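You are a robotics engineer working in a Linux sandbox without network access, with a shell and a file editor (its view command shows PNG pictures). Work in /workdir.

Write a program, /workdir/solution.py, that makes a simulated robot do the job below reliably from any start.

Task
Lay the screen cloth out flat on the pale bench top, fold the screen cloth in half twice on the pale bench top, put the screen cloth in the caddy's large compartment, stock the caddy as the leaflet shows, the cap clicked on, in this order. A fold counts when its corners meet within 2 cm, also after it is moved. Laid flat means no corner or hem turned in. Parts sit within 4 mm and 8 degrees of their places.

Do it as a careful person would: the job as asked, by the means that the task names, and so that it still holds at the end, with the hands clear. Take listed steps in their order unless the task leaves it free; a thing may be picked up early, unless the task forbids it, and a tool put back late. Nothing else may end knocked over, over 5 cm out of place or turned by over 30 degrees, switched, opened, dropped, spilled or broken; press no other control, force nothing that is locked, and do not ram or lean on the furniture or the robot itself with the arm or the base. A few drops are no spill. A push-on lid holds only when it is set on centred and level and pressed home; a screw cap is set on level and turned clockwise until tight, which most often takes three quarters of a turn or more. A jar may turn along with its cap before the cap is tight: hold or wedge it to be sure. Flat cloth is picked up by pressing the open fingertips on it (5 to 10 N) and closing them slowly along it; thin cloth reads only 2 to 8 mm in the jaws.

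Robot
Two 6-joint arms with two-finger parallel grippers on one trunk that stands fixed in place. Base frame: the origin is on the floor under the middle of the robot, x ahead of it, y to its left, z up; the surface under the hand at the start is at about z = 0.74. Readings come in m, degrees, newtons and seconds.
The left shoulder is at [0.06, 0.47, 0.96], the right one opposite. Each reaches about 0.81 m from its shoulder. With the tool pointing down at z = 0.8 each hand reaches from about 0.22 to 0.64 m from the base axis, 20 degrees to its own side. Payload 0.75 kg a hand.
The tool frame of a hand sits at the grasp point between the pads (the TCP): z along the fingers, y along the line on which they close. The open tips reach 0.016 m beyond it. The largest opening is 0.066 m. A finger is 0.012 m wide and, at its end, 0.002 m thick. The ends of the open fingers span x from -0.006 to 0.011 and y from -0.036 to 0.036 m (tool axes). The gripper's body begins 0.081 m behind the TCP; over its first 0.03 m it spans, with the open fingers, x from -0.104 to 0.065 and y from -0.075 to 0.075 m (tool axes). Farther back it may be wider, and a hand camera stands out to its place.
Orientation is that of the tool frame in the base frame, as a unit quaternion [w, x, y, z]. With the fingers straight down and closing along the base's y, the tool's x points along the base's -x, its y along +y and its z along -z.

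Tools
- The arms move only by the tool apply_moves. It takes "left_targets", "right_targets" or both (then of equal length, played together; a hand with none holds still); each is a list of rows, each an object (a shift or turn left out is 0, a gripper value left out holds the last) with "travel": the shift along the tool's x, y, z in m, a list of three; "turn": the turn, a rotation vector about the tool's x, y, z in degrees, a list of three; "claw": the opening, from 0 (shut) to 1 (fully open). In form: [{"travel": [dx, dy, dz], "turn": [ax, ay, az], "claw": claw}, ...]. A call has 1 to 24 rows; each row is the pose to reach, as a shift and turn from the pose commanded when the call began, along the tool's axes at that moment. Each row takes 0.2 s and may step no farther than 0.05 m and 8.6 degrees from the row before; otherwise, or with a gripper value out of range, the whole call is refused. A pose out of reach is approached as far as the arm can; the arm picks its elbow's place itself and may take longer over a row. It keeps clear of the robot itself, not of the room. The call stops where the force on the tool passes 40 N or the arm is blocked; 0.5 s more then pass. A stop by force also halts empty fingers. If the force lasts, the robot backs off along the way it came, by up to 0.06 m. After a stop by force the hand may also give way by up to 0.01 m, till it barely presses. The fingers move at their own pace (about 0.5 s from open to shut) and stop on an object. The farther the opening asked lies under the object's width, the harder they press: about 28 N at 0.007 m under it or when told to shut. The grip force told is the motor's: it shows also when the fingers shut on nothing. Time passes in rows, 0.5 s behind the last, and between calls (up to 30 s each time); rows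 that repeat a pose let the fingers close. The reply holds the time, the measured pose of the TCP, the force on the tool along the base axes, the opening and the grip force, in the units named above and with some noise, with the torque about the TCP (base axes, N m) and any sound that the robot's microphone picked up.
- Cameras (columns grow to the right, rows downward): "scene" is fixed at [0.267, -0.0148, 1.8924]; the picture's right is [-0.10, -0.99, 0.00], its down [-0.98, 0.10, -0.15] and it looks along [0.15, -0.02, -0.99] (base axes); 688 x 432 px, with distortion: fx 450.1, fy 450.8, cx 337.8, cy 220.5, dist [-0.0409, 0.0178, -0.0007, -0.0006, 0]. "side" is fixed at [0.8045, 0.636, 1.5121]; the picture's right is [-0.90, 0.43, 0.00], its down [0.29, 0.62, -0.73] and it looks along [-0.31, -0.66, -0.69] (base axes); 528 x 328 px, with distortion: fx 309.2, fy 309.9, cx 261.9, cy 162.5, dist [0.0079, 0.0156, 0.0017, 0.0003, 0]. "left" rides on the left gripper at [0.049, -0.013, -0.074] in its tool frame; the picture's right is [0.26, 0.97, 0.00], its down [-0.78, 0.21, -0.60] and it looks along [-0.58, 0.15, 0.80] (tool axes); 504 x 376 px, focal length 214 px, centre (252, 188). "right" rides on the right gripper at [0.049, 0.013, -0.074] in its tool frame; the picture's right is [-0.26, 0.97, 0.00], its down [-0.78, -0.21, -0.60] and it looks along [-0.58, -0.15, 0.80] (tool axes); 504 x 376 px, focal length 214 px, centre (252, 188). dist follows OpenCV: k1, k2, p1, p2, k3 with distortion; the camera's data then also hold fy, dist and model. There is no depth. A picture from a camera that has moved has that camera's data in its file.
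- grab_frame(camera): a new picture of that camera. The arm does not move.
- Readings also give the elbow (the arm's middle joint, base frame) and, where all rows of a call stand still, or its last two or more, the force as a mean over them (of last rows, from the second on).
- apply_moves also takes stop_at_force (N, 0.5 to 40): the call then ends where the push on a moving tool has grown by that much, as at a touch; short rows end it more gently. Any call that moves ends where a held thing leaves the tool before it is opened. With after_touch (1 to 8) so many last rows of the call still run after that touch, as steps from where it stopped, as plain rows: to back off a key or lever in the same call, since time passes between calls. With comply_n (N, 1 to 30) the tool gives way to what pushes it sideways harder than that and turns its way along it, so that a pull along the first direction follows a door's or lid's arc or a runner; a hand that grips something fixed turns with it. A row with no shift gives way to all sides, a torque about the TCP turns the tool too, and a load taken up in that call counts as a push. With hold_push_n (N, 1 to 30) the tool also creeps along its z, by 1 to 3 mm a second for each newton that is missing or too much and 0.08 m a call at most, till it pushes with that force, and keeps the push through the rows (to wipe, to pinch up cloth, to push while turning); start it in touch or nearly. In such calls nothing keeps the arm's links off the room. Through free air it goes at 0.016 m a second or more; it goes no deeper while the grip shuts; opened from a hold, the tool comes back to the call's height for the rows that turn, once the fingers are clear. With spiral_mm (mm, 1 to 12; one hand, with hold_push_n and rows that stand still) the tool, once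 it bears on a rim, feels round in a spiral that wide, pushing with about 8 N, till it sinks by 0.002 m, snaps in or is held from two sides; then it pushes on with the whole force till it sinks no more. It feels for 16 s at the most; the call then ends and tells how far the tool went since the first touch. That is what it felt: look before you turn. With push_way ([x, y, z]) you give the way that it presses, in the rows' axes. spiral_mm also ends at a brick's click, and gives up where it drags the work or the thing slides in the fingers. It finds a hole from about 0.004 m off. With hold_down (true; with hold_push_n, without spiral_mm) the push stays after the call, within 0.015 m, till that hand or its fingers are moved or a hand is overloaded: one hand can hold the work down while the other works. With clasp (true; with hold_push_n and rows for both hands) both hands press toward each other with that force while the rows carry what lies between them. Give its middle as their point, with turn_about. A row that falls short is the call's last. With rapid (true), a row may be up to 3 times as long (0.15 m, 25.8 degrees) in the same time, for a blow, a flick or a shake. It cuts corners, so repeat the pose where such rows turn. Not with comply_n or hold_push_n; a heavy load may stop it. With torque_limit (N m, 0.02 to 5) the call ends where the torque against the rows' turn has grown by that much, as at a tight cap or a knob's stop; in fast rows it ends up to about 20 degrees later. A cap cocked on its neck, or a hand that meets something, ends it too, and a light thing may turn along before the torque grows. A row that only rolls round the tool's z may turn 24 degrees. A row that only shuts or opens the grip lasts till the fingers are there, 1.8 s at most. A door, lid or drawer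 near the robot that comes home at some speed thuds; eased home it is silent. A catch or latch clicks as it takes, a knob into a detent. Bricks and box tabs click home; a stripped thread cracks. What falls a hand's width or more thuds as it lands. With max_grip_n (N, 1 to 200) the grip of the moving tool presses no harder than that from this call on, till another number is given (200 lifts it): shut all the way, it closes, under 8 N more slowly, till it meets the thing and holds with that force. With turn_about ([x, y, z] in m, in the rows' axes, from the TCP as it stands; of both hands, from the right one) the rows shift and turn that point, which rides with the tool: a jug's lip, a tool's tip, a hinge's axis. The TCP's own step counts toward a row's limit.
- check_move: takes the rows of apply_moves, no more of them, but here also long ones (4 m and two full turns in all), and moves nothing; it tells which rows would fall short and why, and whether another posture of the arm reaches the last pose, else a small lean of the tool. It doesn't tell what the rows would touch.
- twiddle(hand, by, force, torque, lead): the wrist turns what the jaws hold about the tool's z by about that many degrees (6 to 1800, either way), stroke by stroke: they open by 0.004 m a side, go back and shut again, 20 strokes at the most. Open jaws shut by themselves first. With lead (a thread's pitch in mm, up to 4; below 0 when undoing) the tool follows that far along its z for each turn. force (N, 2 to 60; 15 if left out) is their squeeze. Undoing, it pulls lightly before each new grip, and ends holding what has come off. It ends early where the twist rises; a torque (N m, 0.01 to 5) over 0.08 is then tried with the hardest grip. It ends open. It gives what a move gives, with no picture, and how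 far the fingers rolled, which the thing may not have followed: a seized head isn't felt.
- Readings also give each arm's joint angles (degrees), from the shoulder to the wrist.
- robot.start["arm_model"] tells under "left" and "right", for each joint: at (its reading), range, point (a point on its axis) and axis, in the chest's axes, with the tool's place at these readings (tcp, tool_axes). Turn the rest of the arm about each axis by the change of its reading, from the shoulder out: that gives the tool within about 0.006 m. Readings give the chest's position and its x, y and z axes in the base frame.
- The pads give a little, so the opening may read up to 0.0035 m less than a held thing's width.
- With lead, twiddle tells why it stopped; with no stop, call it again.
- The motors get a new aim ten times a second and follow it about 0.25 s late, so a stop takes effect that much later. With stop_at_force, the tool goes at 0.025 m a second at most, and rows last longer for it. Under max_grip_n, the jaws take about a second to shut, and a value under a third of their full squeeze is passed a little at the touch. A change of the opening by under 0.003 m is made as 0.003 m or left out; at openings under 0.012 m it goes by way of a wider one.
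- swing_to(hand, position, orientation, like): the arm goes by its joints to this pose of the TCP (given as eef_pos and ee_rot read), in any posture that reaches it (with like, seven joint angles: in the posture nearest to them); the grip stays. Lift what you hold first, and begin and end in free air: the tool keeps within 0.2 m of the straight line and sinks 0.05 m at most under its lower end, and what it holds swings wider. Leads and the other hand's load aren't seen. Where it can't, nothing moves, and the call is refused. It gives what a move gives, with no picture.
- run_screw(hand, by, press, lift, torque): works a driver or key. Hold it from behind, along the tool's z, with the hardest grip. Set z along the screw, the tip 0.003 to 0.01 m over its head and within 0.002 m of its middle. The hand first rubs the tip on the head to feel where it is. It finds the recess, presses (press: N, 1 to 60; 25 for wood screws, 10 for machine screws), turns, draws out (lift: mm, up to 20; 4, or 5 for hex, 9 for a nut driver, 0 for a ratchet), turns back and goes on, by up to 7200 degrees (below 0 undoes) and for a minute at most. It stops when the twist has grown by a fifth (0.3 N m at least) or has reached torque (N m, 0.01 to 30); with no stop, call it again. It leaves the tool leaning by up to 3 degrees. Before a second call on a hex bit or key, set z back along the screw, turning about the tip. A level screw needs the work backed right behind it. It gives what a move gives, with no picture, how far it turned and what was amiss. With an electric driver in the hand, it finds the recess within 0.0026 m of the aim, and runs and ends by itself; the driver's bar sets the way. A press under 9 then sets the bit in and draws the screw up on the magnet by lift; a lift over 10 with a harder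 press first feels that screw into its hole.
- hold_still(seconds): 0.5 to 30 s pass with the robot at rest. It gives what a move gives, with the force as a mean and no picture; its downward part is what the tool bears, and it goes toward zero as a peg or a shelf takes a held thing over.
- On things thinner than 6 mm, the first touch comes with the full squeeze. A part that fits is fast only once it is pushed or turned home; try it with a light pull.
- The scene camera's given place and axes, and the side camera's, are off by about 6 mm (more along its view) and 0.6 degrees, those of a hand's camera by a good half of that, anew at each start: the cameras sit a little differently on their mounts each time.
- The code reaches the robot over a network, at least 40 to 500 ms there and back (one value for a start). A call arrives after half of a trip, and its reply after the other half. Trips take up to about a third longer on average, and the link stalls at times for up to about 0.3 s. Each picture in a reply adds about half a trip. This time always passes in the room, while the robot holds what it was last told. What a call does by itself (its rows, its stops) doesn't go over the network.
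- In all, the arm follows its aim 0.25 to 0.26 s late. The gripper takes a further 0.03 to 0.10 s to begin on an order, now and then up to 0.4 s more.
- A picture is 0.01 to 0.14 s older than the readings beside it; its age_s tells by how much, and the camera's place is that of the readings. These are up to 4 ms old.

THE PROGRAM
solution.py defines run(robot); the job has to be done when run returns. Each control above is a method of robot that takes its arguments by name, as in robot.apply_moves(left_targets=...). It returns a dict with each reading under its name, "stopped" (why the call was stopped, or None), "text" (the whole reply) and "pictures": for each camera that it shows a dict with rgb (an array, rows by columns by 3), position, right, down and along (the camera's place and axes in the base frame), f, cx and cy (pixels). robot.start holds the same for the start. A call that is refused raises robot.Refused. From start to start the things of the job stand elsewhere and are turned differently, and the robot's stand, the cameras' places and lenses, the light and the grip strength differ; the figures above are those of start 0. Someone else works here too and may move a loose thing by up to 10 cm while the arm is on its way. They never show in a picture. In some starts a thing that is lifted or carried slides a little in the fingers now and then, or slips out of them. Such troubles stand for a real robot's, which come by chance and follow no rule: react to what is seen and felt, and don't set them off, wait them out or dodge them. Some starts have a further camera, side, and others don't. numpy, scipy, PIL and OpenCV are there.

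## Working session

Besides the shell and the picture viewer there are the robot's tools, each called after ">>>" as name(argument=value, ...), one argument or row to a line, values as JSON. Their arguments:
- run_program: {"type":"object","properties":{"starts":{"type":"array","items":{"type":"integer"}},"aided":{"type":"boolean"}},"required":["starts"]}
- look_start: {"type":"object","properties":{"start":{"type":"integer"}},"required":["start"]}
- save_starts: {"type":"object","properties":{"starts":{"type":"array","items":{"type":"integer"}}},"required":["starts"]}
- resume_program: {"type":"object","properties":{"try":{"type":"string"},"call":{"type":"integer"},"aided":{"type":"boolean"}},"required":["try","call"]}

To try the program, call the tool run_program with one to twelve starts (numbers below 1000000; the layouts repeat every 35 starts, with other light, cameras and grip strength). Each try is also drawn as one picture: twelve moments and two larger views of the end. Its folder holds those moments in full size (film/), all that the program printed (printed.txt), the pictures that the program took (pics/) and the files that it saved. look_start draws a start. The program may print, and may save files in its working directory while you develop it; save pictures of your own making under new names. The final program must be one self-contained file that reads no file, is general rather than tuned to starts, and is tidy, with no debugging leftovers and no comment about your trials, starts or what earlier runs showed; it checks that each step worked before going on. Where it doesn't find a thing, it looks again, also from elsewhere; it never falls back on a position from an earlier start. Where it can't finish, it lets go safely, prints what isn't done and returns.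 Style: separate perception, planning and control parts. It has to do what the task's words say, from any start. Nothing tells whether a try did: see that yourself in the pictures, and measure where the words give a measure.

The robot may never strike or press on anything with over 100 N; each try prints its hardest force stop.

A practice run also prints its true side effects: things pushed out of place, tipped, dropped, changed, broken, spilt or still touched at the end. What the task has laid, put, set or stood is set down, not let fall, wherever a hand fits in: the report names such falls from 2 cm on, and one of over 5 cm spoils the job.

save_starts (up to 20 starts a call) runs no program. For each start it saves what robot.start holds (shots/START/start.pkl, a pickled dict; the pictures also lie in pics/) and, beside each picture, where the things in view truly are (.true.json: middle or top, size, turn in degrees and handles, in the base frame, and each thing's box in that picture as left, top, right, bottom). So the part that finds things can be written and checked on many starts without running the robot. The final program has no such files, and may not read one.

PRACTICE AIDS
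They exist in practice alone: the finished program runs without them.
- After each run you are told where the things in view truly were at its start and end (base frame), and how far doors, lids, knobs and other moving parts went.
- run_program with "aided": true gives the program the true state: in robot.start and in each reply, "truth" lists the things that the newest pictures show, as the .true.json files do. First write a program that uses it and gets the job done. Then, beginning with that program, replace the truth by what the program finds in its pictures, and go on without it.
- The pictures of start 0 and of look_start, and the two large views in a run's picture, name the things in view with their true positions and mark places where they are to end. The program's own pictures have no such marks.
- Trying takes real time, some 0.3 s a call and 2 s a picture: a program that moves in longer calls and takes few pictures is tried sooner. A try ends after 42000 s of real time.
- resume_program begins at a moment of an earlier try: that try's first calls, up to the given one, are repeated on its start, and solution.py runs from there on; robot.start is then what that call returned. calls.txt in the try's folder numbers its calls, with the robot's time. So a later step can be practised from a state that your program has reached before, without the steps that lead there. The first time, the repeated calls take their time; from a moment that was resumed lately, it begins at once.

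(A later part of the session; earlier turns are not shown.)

View /workdir/view/leaf.png

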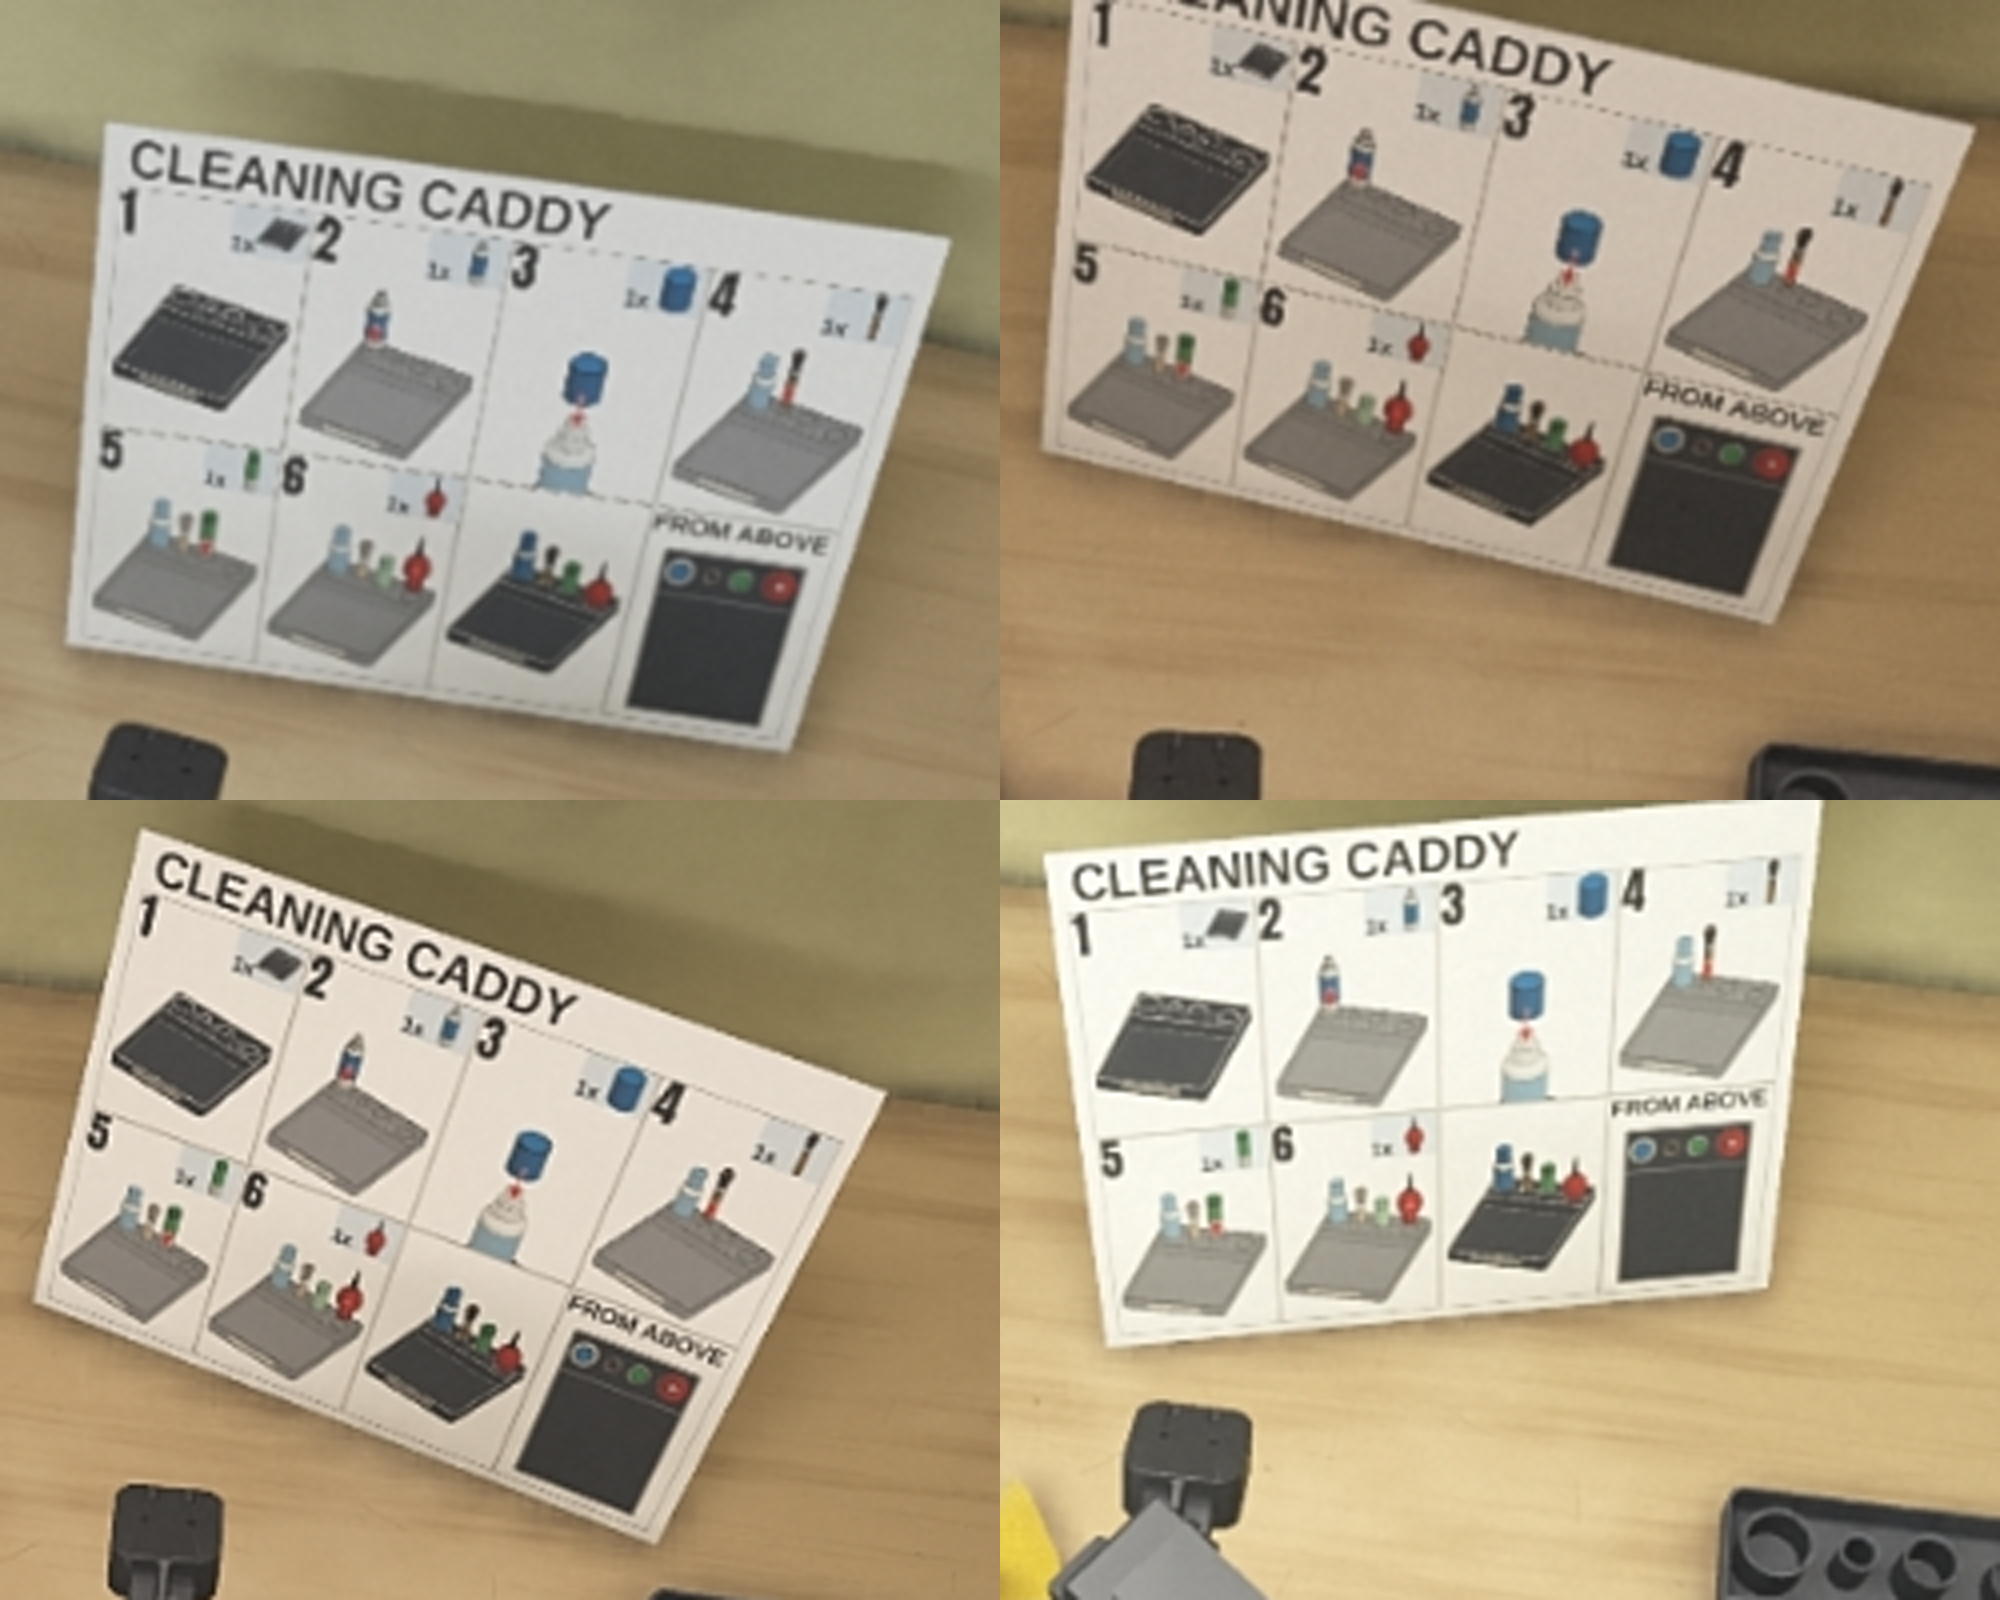

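View /workdir/view/scenes9.png

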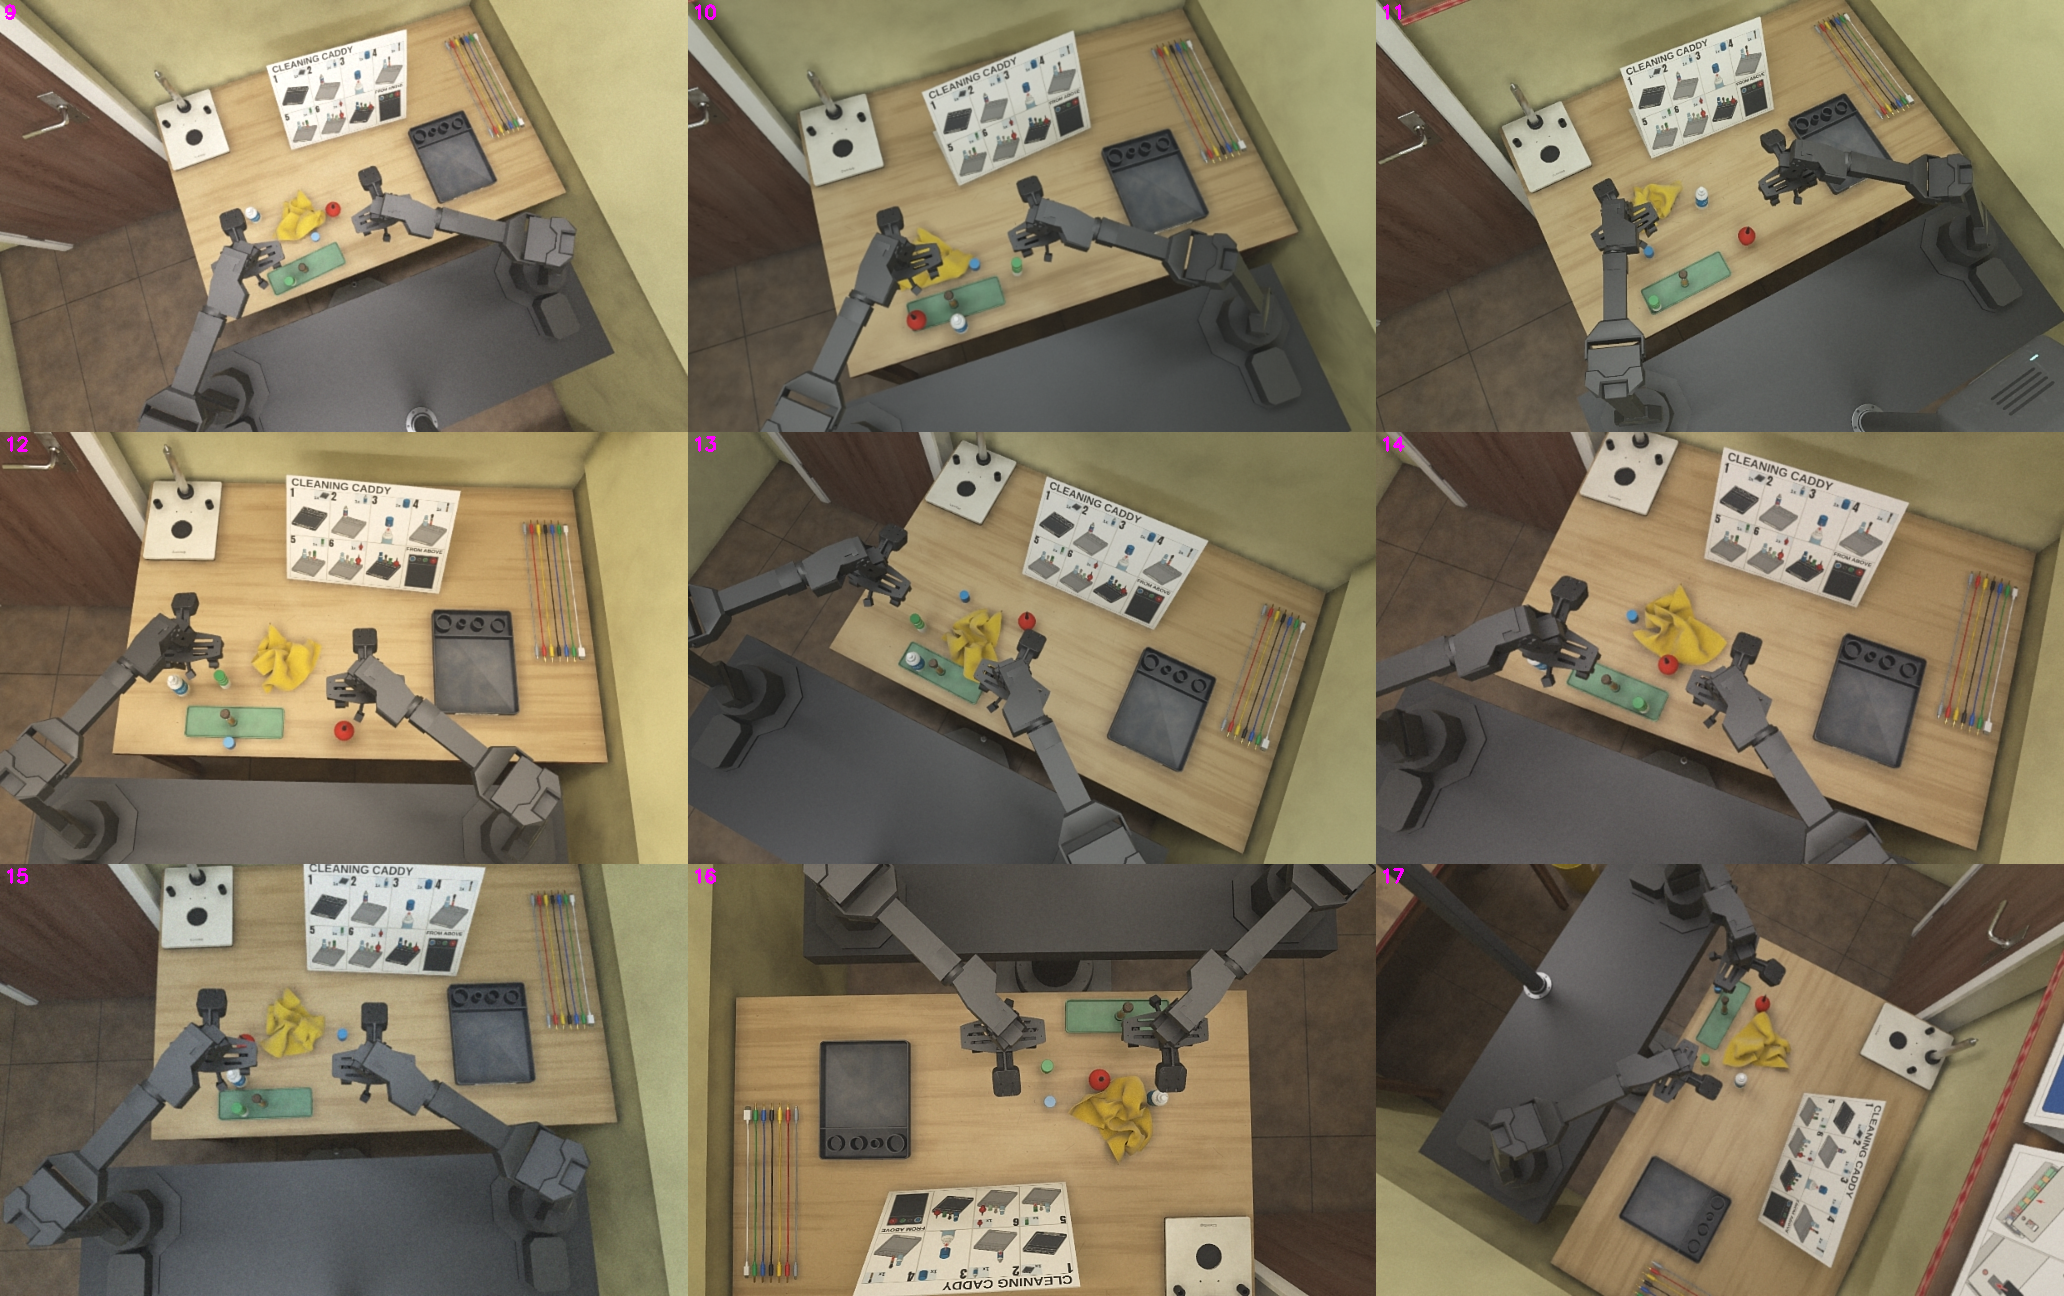

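View /workdir/view/scenes27.png

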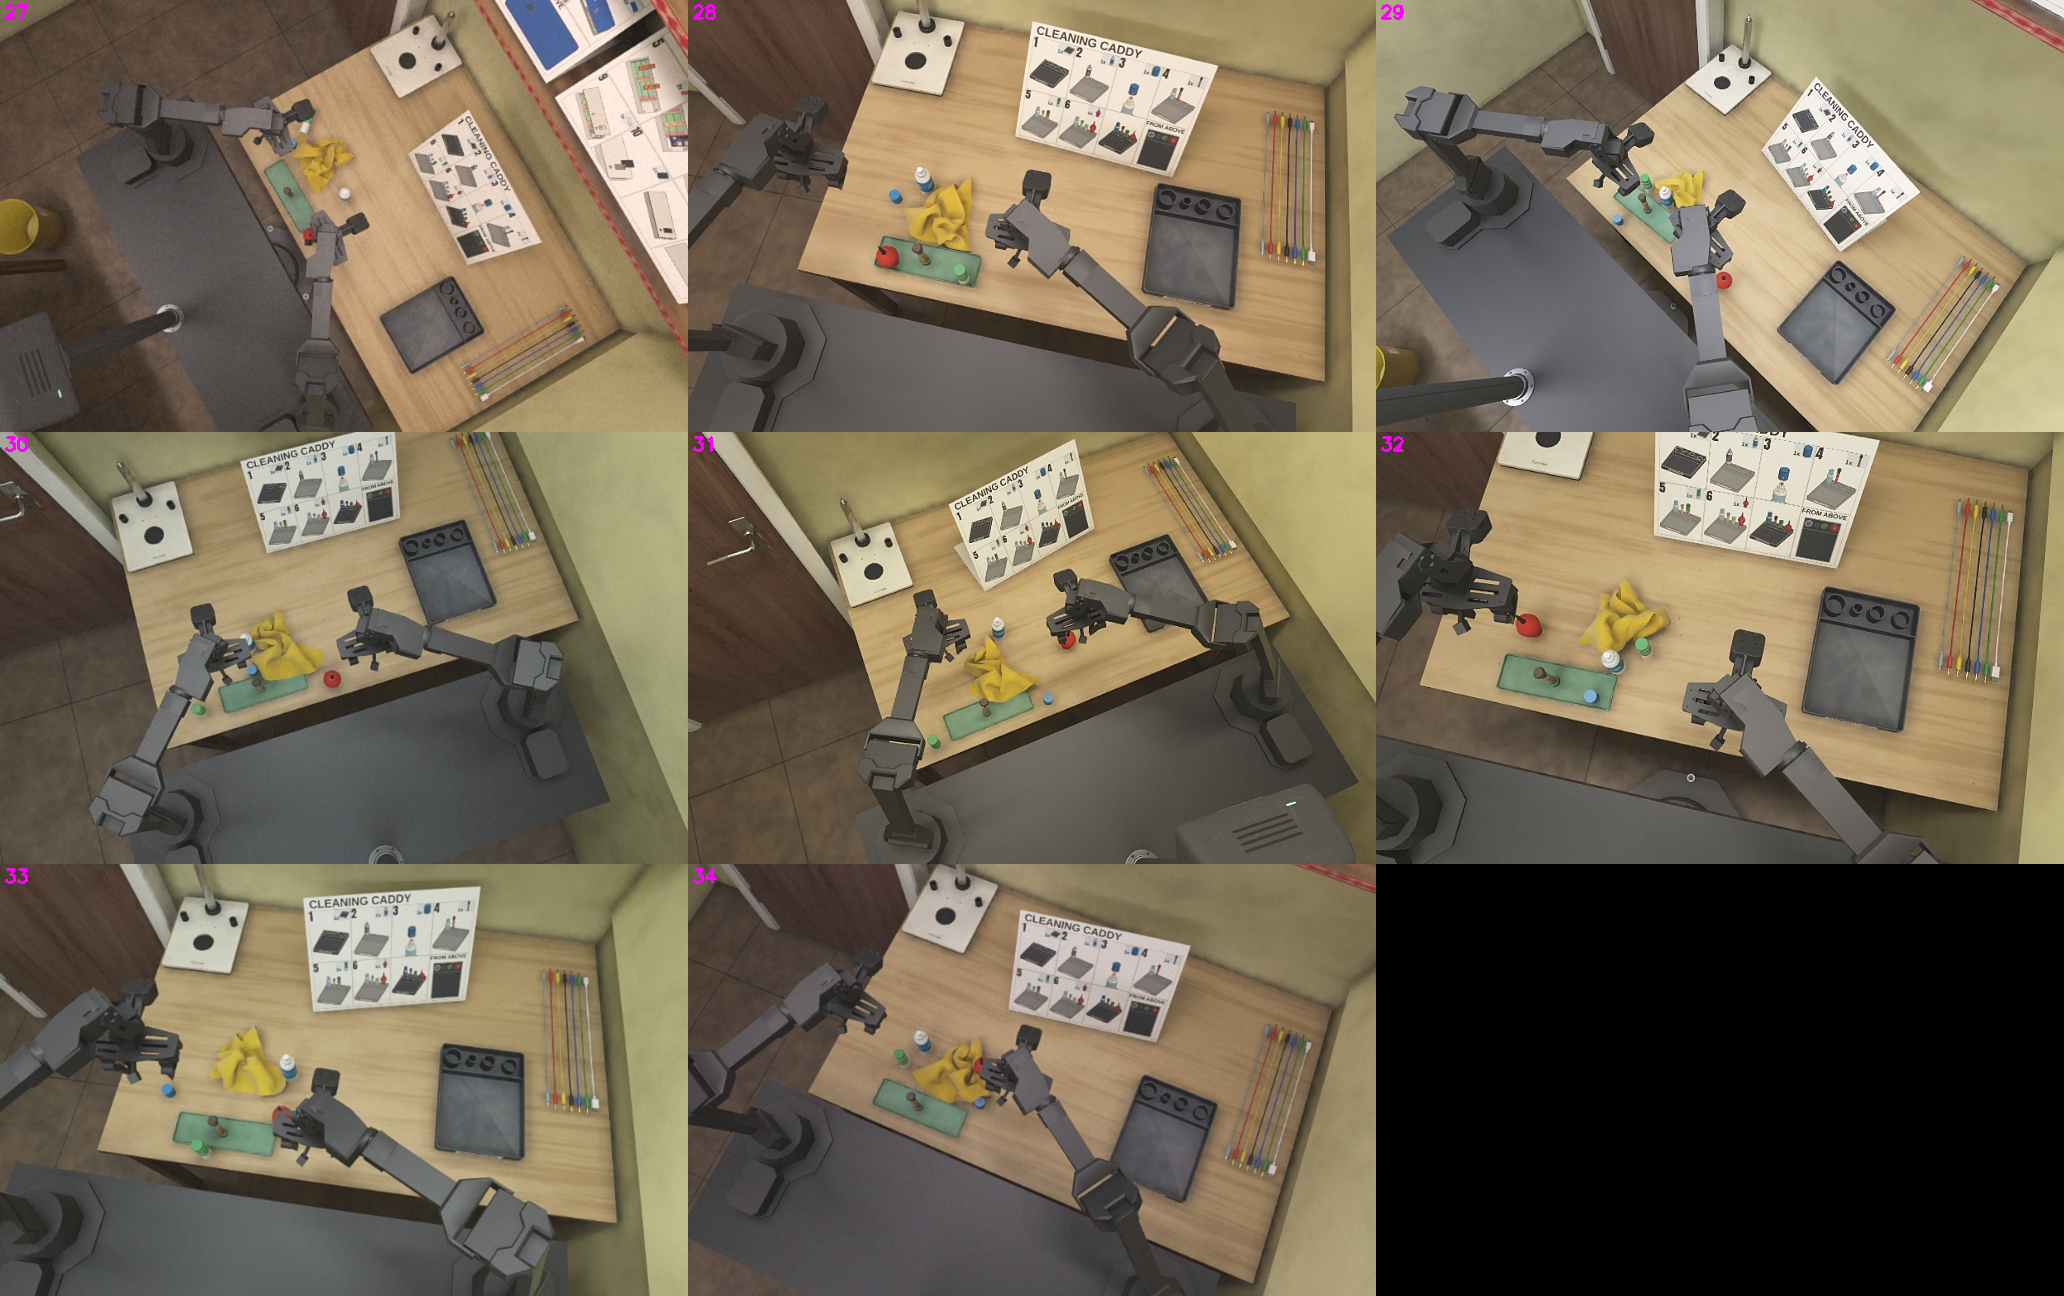

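```bash
cd /workdir/dev; python3 -c "
from util import *
for s in range(35):
    T=truth(s)
    for n in ['cleaning caddy','caddy leaflet']:
        if n in T: print(s,T[n])
    for n,t in T.items():
        if t.get('tilt',0)>0 and n!='caddy leaflet': print(s,t)
" | head -40; python3 -c "
from util import *
for s in range(35):
    d=load(s);p=d['pictures']['side']; print(s,p['position'],p['f'],p['rgb'].shape,d['left_eef_pos'],d['right_eef_pos'],d['left_gripper_width'], d['pictures']['left']['f'], d['pictures']['right']['f'])
"
```

```text
6 {'name': 'cleaning caddy', 'centre': [0.5, -0.335, 0.758], 'size': [0.212, 0.28, 0.036], 'yaw': -90.0, 'tilt': 0, 'foot_top_z': [0.74, 0.776], 'box': [401, 230, 514, 354]}
12 {'name': 'cleaning caddy', 'centre': [0.5, -0.435, 0.758], 'size': [0.212, 0.28, 0.036], 'yaw': -90.0, 'tilt': 0, 'foot_top_z': [0.74, 0.776], 'box': [431, 177, 519, 284]}
14 {'name': 'cleaning caddy', 'centre': [0.5, -0.435, 0.758], 'size': [0.212, 0.28, 0.036], 'yaw': -90.0, 'tilt': 0, 'foot_top_z': [0.74, 0.776], 'box': [436, 201, 551, 337]}
16 {'name': 'cleaning caddy', 'centre': [0.5, -0.485, 0.758], 'size': [0.212, 0.28, 0.036], 'yaw': -90.0, 'tilt': 0, 'foot_top_z': [0.74, 0.776], 'box': [130, 176, 223, 296]}
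16 {'name': 'caddy leaflet', 'centre': [0.805, -0.217, 0.873], 'size': [0.42, 0.193, 0.265], 'yaw': -87.0, 'tilt': 0, 'foot_top_z': [0.74, 1.005], 'box': [164, 317, 392, 435]}
17 {'name': 'cleaning caddy', 'centre': [0.5, -0.385, 0.758], 'size': [0.212, 0.28, 0.036], 'yaw': -90.0, 'tilt': 0, 'foot_top_z': [0.74, 0.776], 'box': [243, 292, 356, 400]}
23 {'name': 'cleaning caddy', 'centre': [0.45, -0.385, 0.758], 'size': [0.212, 0.28, 0.036], 'yaw': -90.0, 'tilt': 0, 'foot_top_z': [0.74, 0.776], 'box': [440, 235, 556, 367]}
23 {'name': 'caddy leaflet', 'centre': [0.779, -0.082, 0.873], 'size': [0.42, 0.193, 0.265], 'yaw': -96.0, 'tilt': 0, 'foot_top_z': [0.74, 1.005], 'box': [361, 47, 547, 215]}
25 {'name': 'cleaning caddy', 'centre': [0.5, -0.385, 0.758], 'size': [0.212, 0.28, 0.036], 'yaw': -90.0, 'tilt': 0, 'foot_top_z': [0.74, 0.776], 'box': [422, 138, 544, 266]}
25 {'name': 'screen cleaner', 'centre': [0.472, 0.315, 0.8], 'size': [0.036, 0.036, 0.118], 'yaw': 57.0, 'tilt': 2, 'foot_top_z': [0.74, 0.86], 'box': [180, 272, 207, 290]}
26 {'name': 'cleaning caddy', 'centre': [0.5, -0.335, 0.758], 'size': [0.212, 0.28, 0.036], 'yaw': -90.0, 'tilt': 0, 'foot_top_z': [0.74, 0.776], 'box': [412, 176, 497, 281]}
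27 {'name': 'swab tube', 'centre': [0.478, 0.357, 0.753], 'size': [0.027, 0.027, 0.09], 'yaw': -48.0, 'tilt': 90, 'foot_top_z': [0.737, 0.769], 'box': [299, 108, 316, 134]}
32 {'name': 'cleaning caddy', 'centre': [0.55, -0.335, 0.758], 'size': [0.212, 0.28, 0.036], 'yaw': -90.0, 'tilt': 0, 'foot_top_z': [0.74, 0.776], 'box': [425, 154, 544, 301]}
34 {'name': 'caddy leaflet', 'centre': [0.758, -0.06, 0.873], 'size': [0.42, 0.193, 0.265], 'yaw': -80.0, 'tilt': 0, 'foot_top_z': [0.74, 1.005], 'box': [320, 46, 503, 178]}
0 [0.8045 0.636  1.5121] 309.2 (328, 528, 3) [0.3787, 0.3053, 0.9814] [0.3471, -0.0613, 0.984] 0.0659 213.7 213.7
1 [-0.1451 -0.4897  1.9477] 438.8 (328, 528, 3) [0.415, 0.3518, 0.9934] [0.3411, -0.0851, 1.0097] 0.0659 213.7 213.7
2 [0.6858 0.8869 1.8313] 396.3 (328, 528, 3) [0.3538, 0.2739, 1.0141] [0.3487, -0.0493, 1.0197] 0.0661 213.7 213.7
3 [0.662  1.211  2.1319] 438.8 (328, 528, 3) [0.324, 0.2649, 1.0822] [0.3516, -0.014, 0.9853] 0.0659 213.7 213.7
4 [0.6841 0.7451 1.4181] 327.9 (328, 528, 3) [0.3569, 0.2161, 0.9908] [0.3467, -0.0584, 1.0047] 0.0661 213.7 213.7
5 [0.7496 0.6475 1.5845] 303.9 (328, 528, 3) [0.4006, 0.3353, 1.0834] [0.2855, -0.0374, 1.0815] 0.066 213.7 213.7
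6 [0.7717 0.6787 1.6021] 289.4 (328, 528, 3) [0.3673, 0.439, 1.0022] [0.3517, -0.0131, 0.9811] 0.066 213.7 213.7
7 [-0.4306 -0.5288  1.7867] 438.8 (328, 528, 3) [0.3933, 0.3893, 1.059] [0.3521, -0.0028, 0.9538] 0.0661 213.7 213.7
8 [0.4735 0.6839 1.5064] 291.7 (328, 528, 3) [0.3626, 0.207, 1.0145] [0.3427, -0.0824, 1.0171] 0.0659 213.7 213.7
9 [0.5162 0.6424 1.6247] 279.4 (328, 528, 3) [0.3359, 0.2493, 1.0548] [0.3424, -0.0791, 0.9932] 0.0661 213.7 213.7
10 [0.6403 0.9517 1.7739] 407.8 (328, 528, 3) [0.3472, 0.2311, 1.0537] [0.3465, -0.0598, 1.0111] 0.066 213.7 213.7
11 [0.7245 1.0215 2.2934] 438.8 (328, 528, 3) [0.4244, 0.3135, 0.995] [0.3476, -0.0583, 1.0248] 0.066 213.7 213.7
12 [0.3408 0.6606 1.453 ] 312.0 (328, 528, 3) [0.4132, 0.2251, 0.9852] [0.3261, -0.1346, 1.0247] 0.0661 213.7 213.7
13 [9.0000e-04 3.9030e-01 1.6541e+00] 357.2 (328, 528, 3) [0.4017, 0.2361, 0.997] [0.3303, -0.1224, 0.9852] 0.066 213.7 213.7
14 [0.7042 0.4967 1.6879] 281.6 (328, 528, 3) [0.3057, 0.1781, 1.0747] [0.3329, -0.1139, 0.9789] 0.0661 213.7 213.7
15 [0.1011 0.6071 1.6168] 343.6 (328, 528, 3) [0.36, 0.2114, 1.0596] [0.3412, -0.0856, 1.0353] 0.066 213.7 213.7
16 [-0.305   0.6671  2.2745] 438.8 (328, 528, 3) [0.3876, 0.1526, 0.9559] [0.3897, -0.145, 0.9554] 0.066 213.7 213.7
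17 [0.0967 0.9099 1.1086] 438.8 (328, 528, 3) [0.349, 0.2284, 1.033] [0.3476, -0.0532, 0.9887] 0.066 213.7 213.7
18 [-0.0323  1.3459  1.8543] 438.8 (328, 528, 3) [0.3572, 0.2163, 1.0221] [0.2835, -0.0569, 1.0724] 0.066 213.7 213.7
19 [-0.2142  0.5346  1.2225] 438.8 (328, 528, 3) [0.3182, 0.154, 1.0578] [0.2827, -0.0578, 1.0446] 0.066 213.7 213.7
20 [0.2271 0.782  1.4106] 345.4 (328, 528, 3) [0.3973, 0.265, 1.0194] [0.2844, -0.0451, 1.0374] 0.0659 213.7 213.7
21 [0.4494 0.8537 1.4483] 316.3 (328, 528, 3) [0.3452, 0.2354, 1.0772] [0.279, -0.0719, 1.0665] 0.066 213.7 213.7
22 [-0.2447  0.5126  1.3035] 438.8 (328, 528, 3) [0.3487, 0.2306, 1.0782] [0.2824, -0.058, 1.0735] 0.0661 213.7 213.7
23 [-0.1161  1.2494  1.9888] 438.8 (328, 528, 3) [0.3217, 0.311, 1.042] [0.3519, 0.003, 0.9543] 0.066 213.7 213.7
24 [-0.2206  0.4826  1.9466] 438.8 (328, 528, 3) [0.3498, 0.2285, 1.0643] [0.2794, -0.0712, 1.0851] 0.066 213.7 213.7
25 [0.7293 0.5564 1.6769] 279.8 (328, 528, 3) [0.3565, 0.2827, 0.9871] [0.3451, -0.0677, 0.9988] 0.0659 213.7 213.7
26 [0.7051 0.7765 1.5195] 295.0 (328, 528, 3) [0.4043, 0.4439, 1.0054] [0.3522, 0.0092, 0.9535] 0.066 213.7 213.7
27 [0.078  0.5189 1.6186] 327.1 (328, 528, 3) [0.3619, 0.2912, 1.019] [0.3498, -0.0374, 0.9548] 0.0661 213.7 213.7
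28 [-0.2136 -0.5062  1.5442] 393.8 (328, 528, 3) [0.3839, 0.4106, 1.0096] [0.3511, -0.0167, 0.9539] 0.066 213.7 213.7
29 [0.4757 0.7247 1.4408] 303.9 (328, 528, 3) [0.3216, 0.1457, 1.0098] [0.3289, -0.1265, 1.0321] 0.066 213.7 213.7
30 [0.7652 0.4302 1.7015] 312.3 (328, 528, 3) [0.3481, 0.231, 1.0456] [0.2718, -0.0962, 1.0657] 0.066 213.7 213.7
31 [-0.2343  0.5161  1.4417] 433.1 (328, 528, 3) [0.4353, 0.2576, 0.9834] [0.3475, -0.0574, 1.0038] 0.066 213.7 213.7
32 [0.8101 0.7647 1.5031] 305.7 (328, 528, 3) [0.418, 0.3191, 1.0656] [0.342, -0.0817, 0.9938] 0.0661 213.7 213.7
33 [0.7352 0.955  2.3005] 438.8 (328, 528, 3) [0.3441, 0.2367, 1.0814] [0.2807, -0.0626, 0.9555] 0.0661 213.7 213.7
34 [0.6115 0.6832 1.5864] 284.9 (328, 528, 3) [0.3417, 0.3442, 1.0751] [0.3517, -0.0114, 0.9806] 0.066 213.7 213.7
```

```bash
cd /workdir; cat > solution.py <<'EOF'
import numpy as np, pickle, time
from scipy.spatial.transform import Rotation as Rot

def q2R(q): return Rot.from_quat([q[1],q[2],q[3],q[0]]).as_matrix()
def R2q(R):
    q=Rot.from_matrix(R).as_quat(); return [float(q[3]),float(q[0]),float(q[1]),float(q[2])]
DOWN=np.diag([-1.,1,-1])
def run(robot):
    log=[]
    def rec(tag,r):
        log.append((tag,r)); print('---',tag); print(r['text']); print(list(r.keys()), list(r.get('pictures',{}).keys()))
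        return r
    rec('start',robot.start)
    r=rec('move',robot.apply_moves(right_targets=[{'travel':[0,-0.03*i,0]} for i in range(1,6)]))
    print(r.get('truth'))
    r=rec('swing',robot.swing_to(hand='right',position=[0.52,-0.435,0.88],orientation=R2q(DOWN)))
    r=rec('grab',robot.grab_frame(camera='right'))
    r=rec('check',robot.check_move(right_targets=[{'travel':[-0.3,0,0]}]))
    r=rec('swing',robot.swing_to(hand='right',position=[0.58,-0.435,0.82],orientation=R2q(DOWN)))
    r=rec('grab',robot.grab_frame(camera='right'))
    r=rec('swing',robot.swing_to(hand='left',position=[0.44,0.15,0.90],orientation=R2q(DOWN)))
    r=rec('grab',robot.grab_frame(camera='left'))
    r=rec('swing',robot.swing_to(hand='left',position=[0.30,0.22,0.90],orientation=R2q(DOWN)))
    r=rec('grab',robot.grab_frame(camera='left'))
    r=rec('hold',robot.hold_still(seconds=1))
    r=rec('grab',robot.grab_frame(camera='scene'))
    pickle.dump(log,open('log.pkl','wb'))
EOF
```

```text
(no output)
```

>>> run_program(
  starts=[0],
  aided=true,
)

```text
start 0: the program ran to its end; ended at 14 s after 12 calls; force stops 0; side effects: none; picture: runs/003_start0/film.png
truly, at the start (base frame, m): screen cloth middle [0.488, 0.124, 0.759], its own corners [[0.597, 0.109, 0.745], [0.553, 0.144, 0.741], [0.482, 0.215, 0.745], [0.432, -0.009, 0.767]], 31% lying open; pale bench top top [0.645, -0.14, 0.74], turned 90.0 degrees; caddy's large compartment top [0.464, -0.435, 0.744], turned -90.0 degrees; screen cleaner middle [0.41, 0.305, 0.799], turned 159.0 degrees; dusting brush middle [0.33, 0.185, 0.8], turned -90.0 degrees; swab tube middle [0.348, 0.106, 0.789], turned -46.0 degrees; air bulb middle [0.304, -0.095, 0.801], turned -39.0 degrees; pump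 cap middle [0.425, 0.205, 0.755], turned 130.0 degrees; supplies tray middle [0.33, 0.18, 0.749], turned -90.0 degrees
truly, at the end (base frame, m): screen cloth middle [0.488, 0.124, 0.759], its own corners [[0.597, 0.109, 0.745], [0.553, 0.144, 0.741], [0.482, 0.215, 0.745], [0.432, -0.009, 0.767]], 31% lying open; pale bench top top [0.645, -0.14, 0.74], turned 90.0 degrees; caddy's large compartment top [0.464, -0.435, 0.744], turned -90.0 degrees; screen cleaner middle [0.41, 0.305, 0.799], turned 159.0 degrees; dusting brush middle [0.33, 0.185, 0.8], turned -90.0 degrees; swab tube middle [0.348, 0.106, 0.789], turned -46.0 degrees; air bulb middle [0.304, -0.095, 0.801], turned -39.0 degrees; pump cap middle [0.425, 0.205, 0.755], turned 130.0 degrees; cleaning caddy middle [0.5, -0.435, 0.758], turned -90.0 degrees; supplies tray middle [0.33, 0.18, 0.749], turned -90.0 degrees; grey barrel plug middle [0.53, -0.608, 0.745], turned 90.0 degrees; grey test lead middle [0.72, -0.608, 0.742]; black banana plug middle [0.527, -0.668, 0.745], turned 90.0 degrees; red test lead middle [0.72, -0.628, 0.742]; blue banana plug middle [0.527, -0.688, 0.745], turned 90.0 degrees; yellow test lead middle [0.72, -0.648, 0.742]
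ft']
--- swing
t: 10.6
left_eef_pos: [0.3002, 0.2221, 0.8926]
left_ee_rot: [-0.008, 0.002, 1.0, 0.008]
left_contact_force: [4.1, -3.8, -0.5]
left_ft_torque: [0.1, 0.03, -0.06]
left_gripper_width: 0.0659
left_gripper_force: 0.1
left_joint angles: [45.9, 6.9, 0.0, 115.0, 0.0, 59.4, 45.7]
left_elbow: [0.126, 0.402, 1.251]
right_eef_pos: [0.5739, -0.4349, 0.8123]
right_ee_rot: [-0.01, -0.003, 1.0, -0.001]
right_contact_force: [-7.4, -1.6, 1.1]
right_ft_torque: [-0.02, -0.08, 0.01]
right_gripper_width: 0.0659
right_gripper_force: 0.1
right_joint angles: [3.9, 42.8, 0.0, 72.4, -0.1, 66.0, 3.7]
right_elbow: [0.3069, -0.453, 1.1402]
chest position: [0.0001, -0.0, 0.96]
chest axes: [[1.0, 0.0, 0.0], [0.0, 1.0, 0.0], [0.0, 0.0, 1.0]]
['stopped', 'text', 't', 'left_eef_pos', 'left_ee_rot', 'left_contact_force', 'left_ft_torque', 'left_gripper_width', 'left_gripper_force', 'left_joint angles', 'left_elbow', 'right_eef_pos', 'right_ee_rot', 'right_contact_force', 'right_ft_torque', 'right_gripper_width', 'right_gripper_force', 'right_joint angles', 'right_elbow', 'chest position', 'chest axes', 'truth', 'pictures'] []
--- grab
taken
['stopped', 'text', 'taken', 'truth', 'pictures'] ['left']
--- hold
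t: 13.0
left_eef_pos: [0.3, 0.2223, 0.8926]
left_ee_rot: [-0.008, 0.002, 1.0, 0.008]
left_contact_force: [3.5, -4.6, 0.7]
left_mean force: [4.07, -4.01, -0.75]
left_ft_torque: [0.14, 0.06, -0.04]
left_gripper_width: 0.0659
left_gripper_force: 0.2
left_joint angles: [45.9, 6.8, 0.0, 115.1, 0.0, 59.4, 45.7]
left_elbow: [0.126, 0.402, 1.251]
right_eef_pos: [0.5739, -0.4349, 0.8123]
right_ee_rot: [-0.01, -0.003, 1.0, -0.001]
right_contact_force: [-7.4, 0.0, 0.9]
right_mean force: [-6.93, 0.03, 0.96]
right_ft_torque: [-0.03, -0.09, 0.02]
right_gripper_width: 0.0659
right_gripper_force: 0.1
right_joint angles: [3.9, 42.8, 0.0, 72.4, -0.1, 66.0, 3.7]
right_elbow: [0.3069, -0.453, 1.1402]
chest position: [0.0001, -0.0, 0.96]
chest axes: [[1.0, 0.0, 0.0], [0.0, 1.0, 0.0], [0.0, 0.0, 1.0]]
['stopped', 'text', 't', 'left_eef_pos', 'left_ee_rot', 'left_contact_force', 'left_mean force', 'left_ft_torque', 'left_gripper_width', 'left_gripper_force', 'left_joint angles', 'left_elbow', 'right_eef_pos', 'right_ee_rot', 'right_contact_force', 'right_mean force', 'right_ft_torque', 'right_gripper_width', 'right_gripper_force', 'right_joint angles', 'right_elbow', 'chest position', 'chest axes', 'truth', 'pictures'] []
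--- grab
taken
['stopped', 'text', 'taken', 'truth', 'pictures'] ['scene']
```

```bash
cd /workdir; ls -R runs/003_start0 | head -50; cat runs/003_start0/calls.txt; grep -v -E "^(left|right)_(ft|gripper|elbow)|^chest|^\['stopped" runs/003_start0/printed.txt | head -60 | cut -c1-1500
```

```text
runs/003_start0:
calls.txt
film
film.png
log.pkl
pics
printed.txt
solution.py

runs/003_start0/film:
00_0s.png
01_0s.png
02_6s.png
03_6s.png
04_6s.png
05_13s.png
06_13s.png
07_13s.png
08_13s.png
09_13s.png
10_14s.png
11_14s.png

runs/003_start0/pics:
000_left.json
000_left.png
000_right.json
000_right.png
000_scene.json
000_scene.png
000_side.json
000_side.png
003_right.json
003_right.png
007_right.json
007_right.png
009_left.json
009_left.png
011_left.json
011_left.png
014_scene.json
014_scene.png
1 1.9 s apply_moves
2 3.7 s swing_to
3 4.0 s grab_frame
4 4.6 s check_move
5 6.0 s swing_to
6 6.4 s grab_frame
7 8.2 s swing_to
8 8.6 s grab_frame
9 10.6 s swing_to
10 11.0 s grab_frame
11 13.0 s hold_still
12 13.4 s grab_frame
--- start
t: 0.0
left_eef_pos: [0.3787, 0.3053, 0.9814]
left_ee_rot: [-0.008, 0.001, 1.0, 0.004]
left_contact_force: [-0.1, 0.1, -0.9]
left_joint angles: [27.3, 2.4, 0.0, 102.2, 0.1, 76.3, 27.2]
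right_eef_pos: [0.3471, -0.0613, 0.984]
right_ee_rot: [-0.004, -0.003, 1.0, -0.007]
right_contact_force: [0.1, 0.4, 0.0]
right_joint angles: [54.9, 30.3, 0.0, 60.7, 0.0, 90.0, 54.6]
--- move
t: 1.9
left_eef_pos: [0.3787, 0.3053, 0.9814]
left_ee_rot: [-0.008, 0.001, 1.0, 0.004]
left_contact_force: [-0.9, -0.1, -0.2]
left_joint angles: [27.3, 2.4, 0.0, 102.2, 0.1, 76.3, 27.2]
right_eef_pos: [0.348, -0.2104, 0.9826]
right_ee_rot: [-0.009, -0.001, 1.0, -0.01]
right_contact_force: [3.8, 3.7, 0.4]
right_joint angles: [42.1, 8.0, 0.0, 94.8, -0.2, 78.8, 42.0]
right joints allow a turn about the tool's z of: [130.0, -210.0]
[{'name': 'screen cloth', 'centre': [0.488, 0.124, 0.759], 'corners': [[0.393, 0.064, 0.764], [0.432, -0.009, 0.767], [0.597, 0.109, 0.745], [0.482, 0.215, 0.745]], 'top_z': 0.809, 'own_corners': [[0.597, 0.109, 0.745], [0.553, 0.144, 0.741], [0.482, 0.215, 0.745], [0.432, -0.009, 0.767]], 'lies_open': 0.31}, {'name': 'pale bench top', 'top': [0.645, -0.14, 0.74], 'size': [1.24, 0.79], 'yaw': 90.0}, {'name': "caddy's large compartment", 'top': [0.464, -0.435, 0.744], 'size': [0.202, 0.2], 'yaw': -90.0}, {'name': 'screen cleaner', 'centre': [0.41, 0.305, 0.799], 'size': [0.036, 0.036, 0.118], 'yaw': 159.0, 'tilt': 0, 'foot_top_z': [0.74, 0.858]}, {'name': 'dusting brush', 'centre': [0.33, 0.185, 0.8], 'size': [0.024, 0.024, 0.112], 'yaw': -90.0, 'tilt': 0, 'foot_top_z': [0.744, 0.856]}, {'name': 'swab tube', 'centre': [0.348, 0.106, 0.789], 'size': [0.027, 0.027, 0.09], 'yaw': -46.0, 'tilt': 0, 'foot_top_z': [0.744, 0.834]}, {'name': 'air bulb', 'centre': [0.304, -0.095, 0.801], 'size': [0.05, 0.05, 0.122], 'yaw': -39.0, 'tilt': 0, 'foot_top_z': [0.74, 0.862]}, {'name': 'pump cap', 'centre': [0.425, 0.205, 0.755], 'size': [0.027, 0.027, 0.031], 'yaw': 130.0, 'tilt':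 0, 'foot_top_z': [0.74, 0.771]}, {'name': 'supplies tray', 'centre': [0.33, 0.18, 0.749], 'size': [0.25, 0.08, 0.018], 'yaw': -90.0, 'tilt': 0, 'foot_top_z': [0.74, 0.758]}, {'name': 'cleaning caddy', 'centre': [0.5, -0.435, 0.758], 'size': [0.212, 0.28, 0.036], 'yaw': -90.0, 'tilt': 0, 'foot_top_z': [0.74, 0.776]}
--- swing
t: 3.7
left_eef_pos: [0.3787, 0.3053, 0.9814]
left_ee_rot: [-0.008, 0.001, 1.0, 0.004]
left_contact_force: [-0.7, -1.1, -0.4]
left_joint angles: [27.3, 2.4, 0.0, 102.2, 0.1, 76.3, 27.2]
right_eef_pos: [0.5135, -0.4369, 0.8736]
right_ee_rot: [-0.011, 0.0, 1.0, -0.002]
right_contact_force: [-6.2, -1.0, 0.3]
right_joint angles: [4.2, 26.7, 0.0, 88.5, -0.1, 66.2, 4.2]
--- grab
taken
--- check
right hand would fall short: row 1 (row 1: joint 2 at its end (1 is at the shoulder); short by 0.167 m and 0.0 degrees; no clear posture reaches the last pose from here)
--- swing
t: 6.0
left_eef_pos: [0.3787, 0.3053, 0.9814]
left_ee_rot: [-0.008, 0.001, 1.0, 0.004]
left_contact_force: [-0.2, -0.8, 0.3]
left_joint angles: [27.3, 2.4, 0.0, 102.2, 0.1, 76.3, 27.2]
right_eef_pos: [0.5738, -0.435, 0.8128]
right_ee_rot: [-0.01, -0.003, 1.0, -0.002]
right_contact_force: [-7.2, 0.4, 1.4]
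right_joint angles: [3.9, 42.7, 0.0, 72.4, -0.1, 66.0, 3.7]
--- grab
taken
--- swing
t: 8.2
left_eef_pos: [0.4352, 0.1539, 0.8929]
left_ee_rot: [-0.009, 0.003, 1.0, 0.007]
left_contact_force: [-5.7, 4.7, -0.5]
left_joint angles: [40.1, 31.9, 0.0, 75.7, 0.1, 73.7, 39.8]
right_eef_pos: [0.5739, -0.4349, 0.8123]
right_ee_rot: [-0.01, -0.003, 1.0, -0.002]
right_contact_force: [-7.3, -0.1, 0.6]
right_joint angles: [3.9, 42.8, 0.0, 72.4, -0.1, 66.0, 3.7]
--- grab
taken
```

```bash
cd /workdir/dev; python3 -c "
from util import *
ims=[cv2.resize(np.array(Image.open('../runs/003_start0/pics/'+n+'.png').convert('RGB')),None,fx=1.8,fy=1.8,interpolation=cv2.INTER_CUBIC) for n in ['003_right','007_right','009_left','011_left']]
sheet(ims,2,'a')
"; grep -n "^\[{" ../runs/003_start0/printed.txt | cut -c1500-4000
```

```text
76]}]
```

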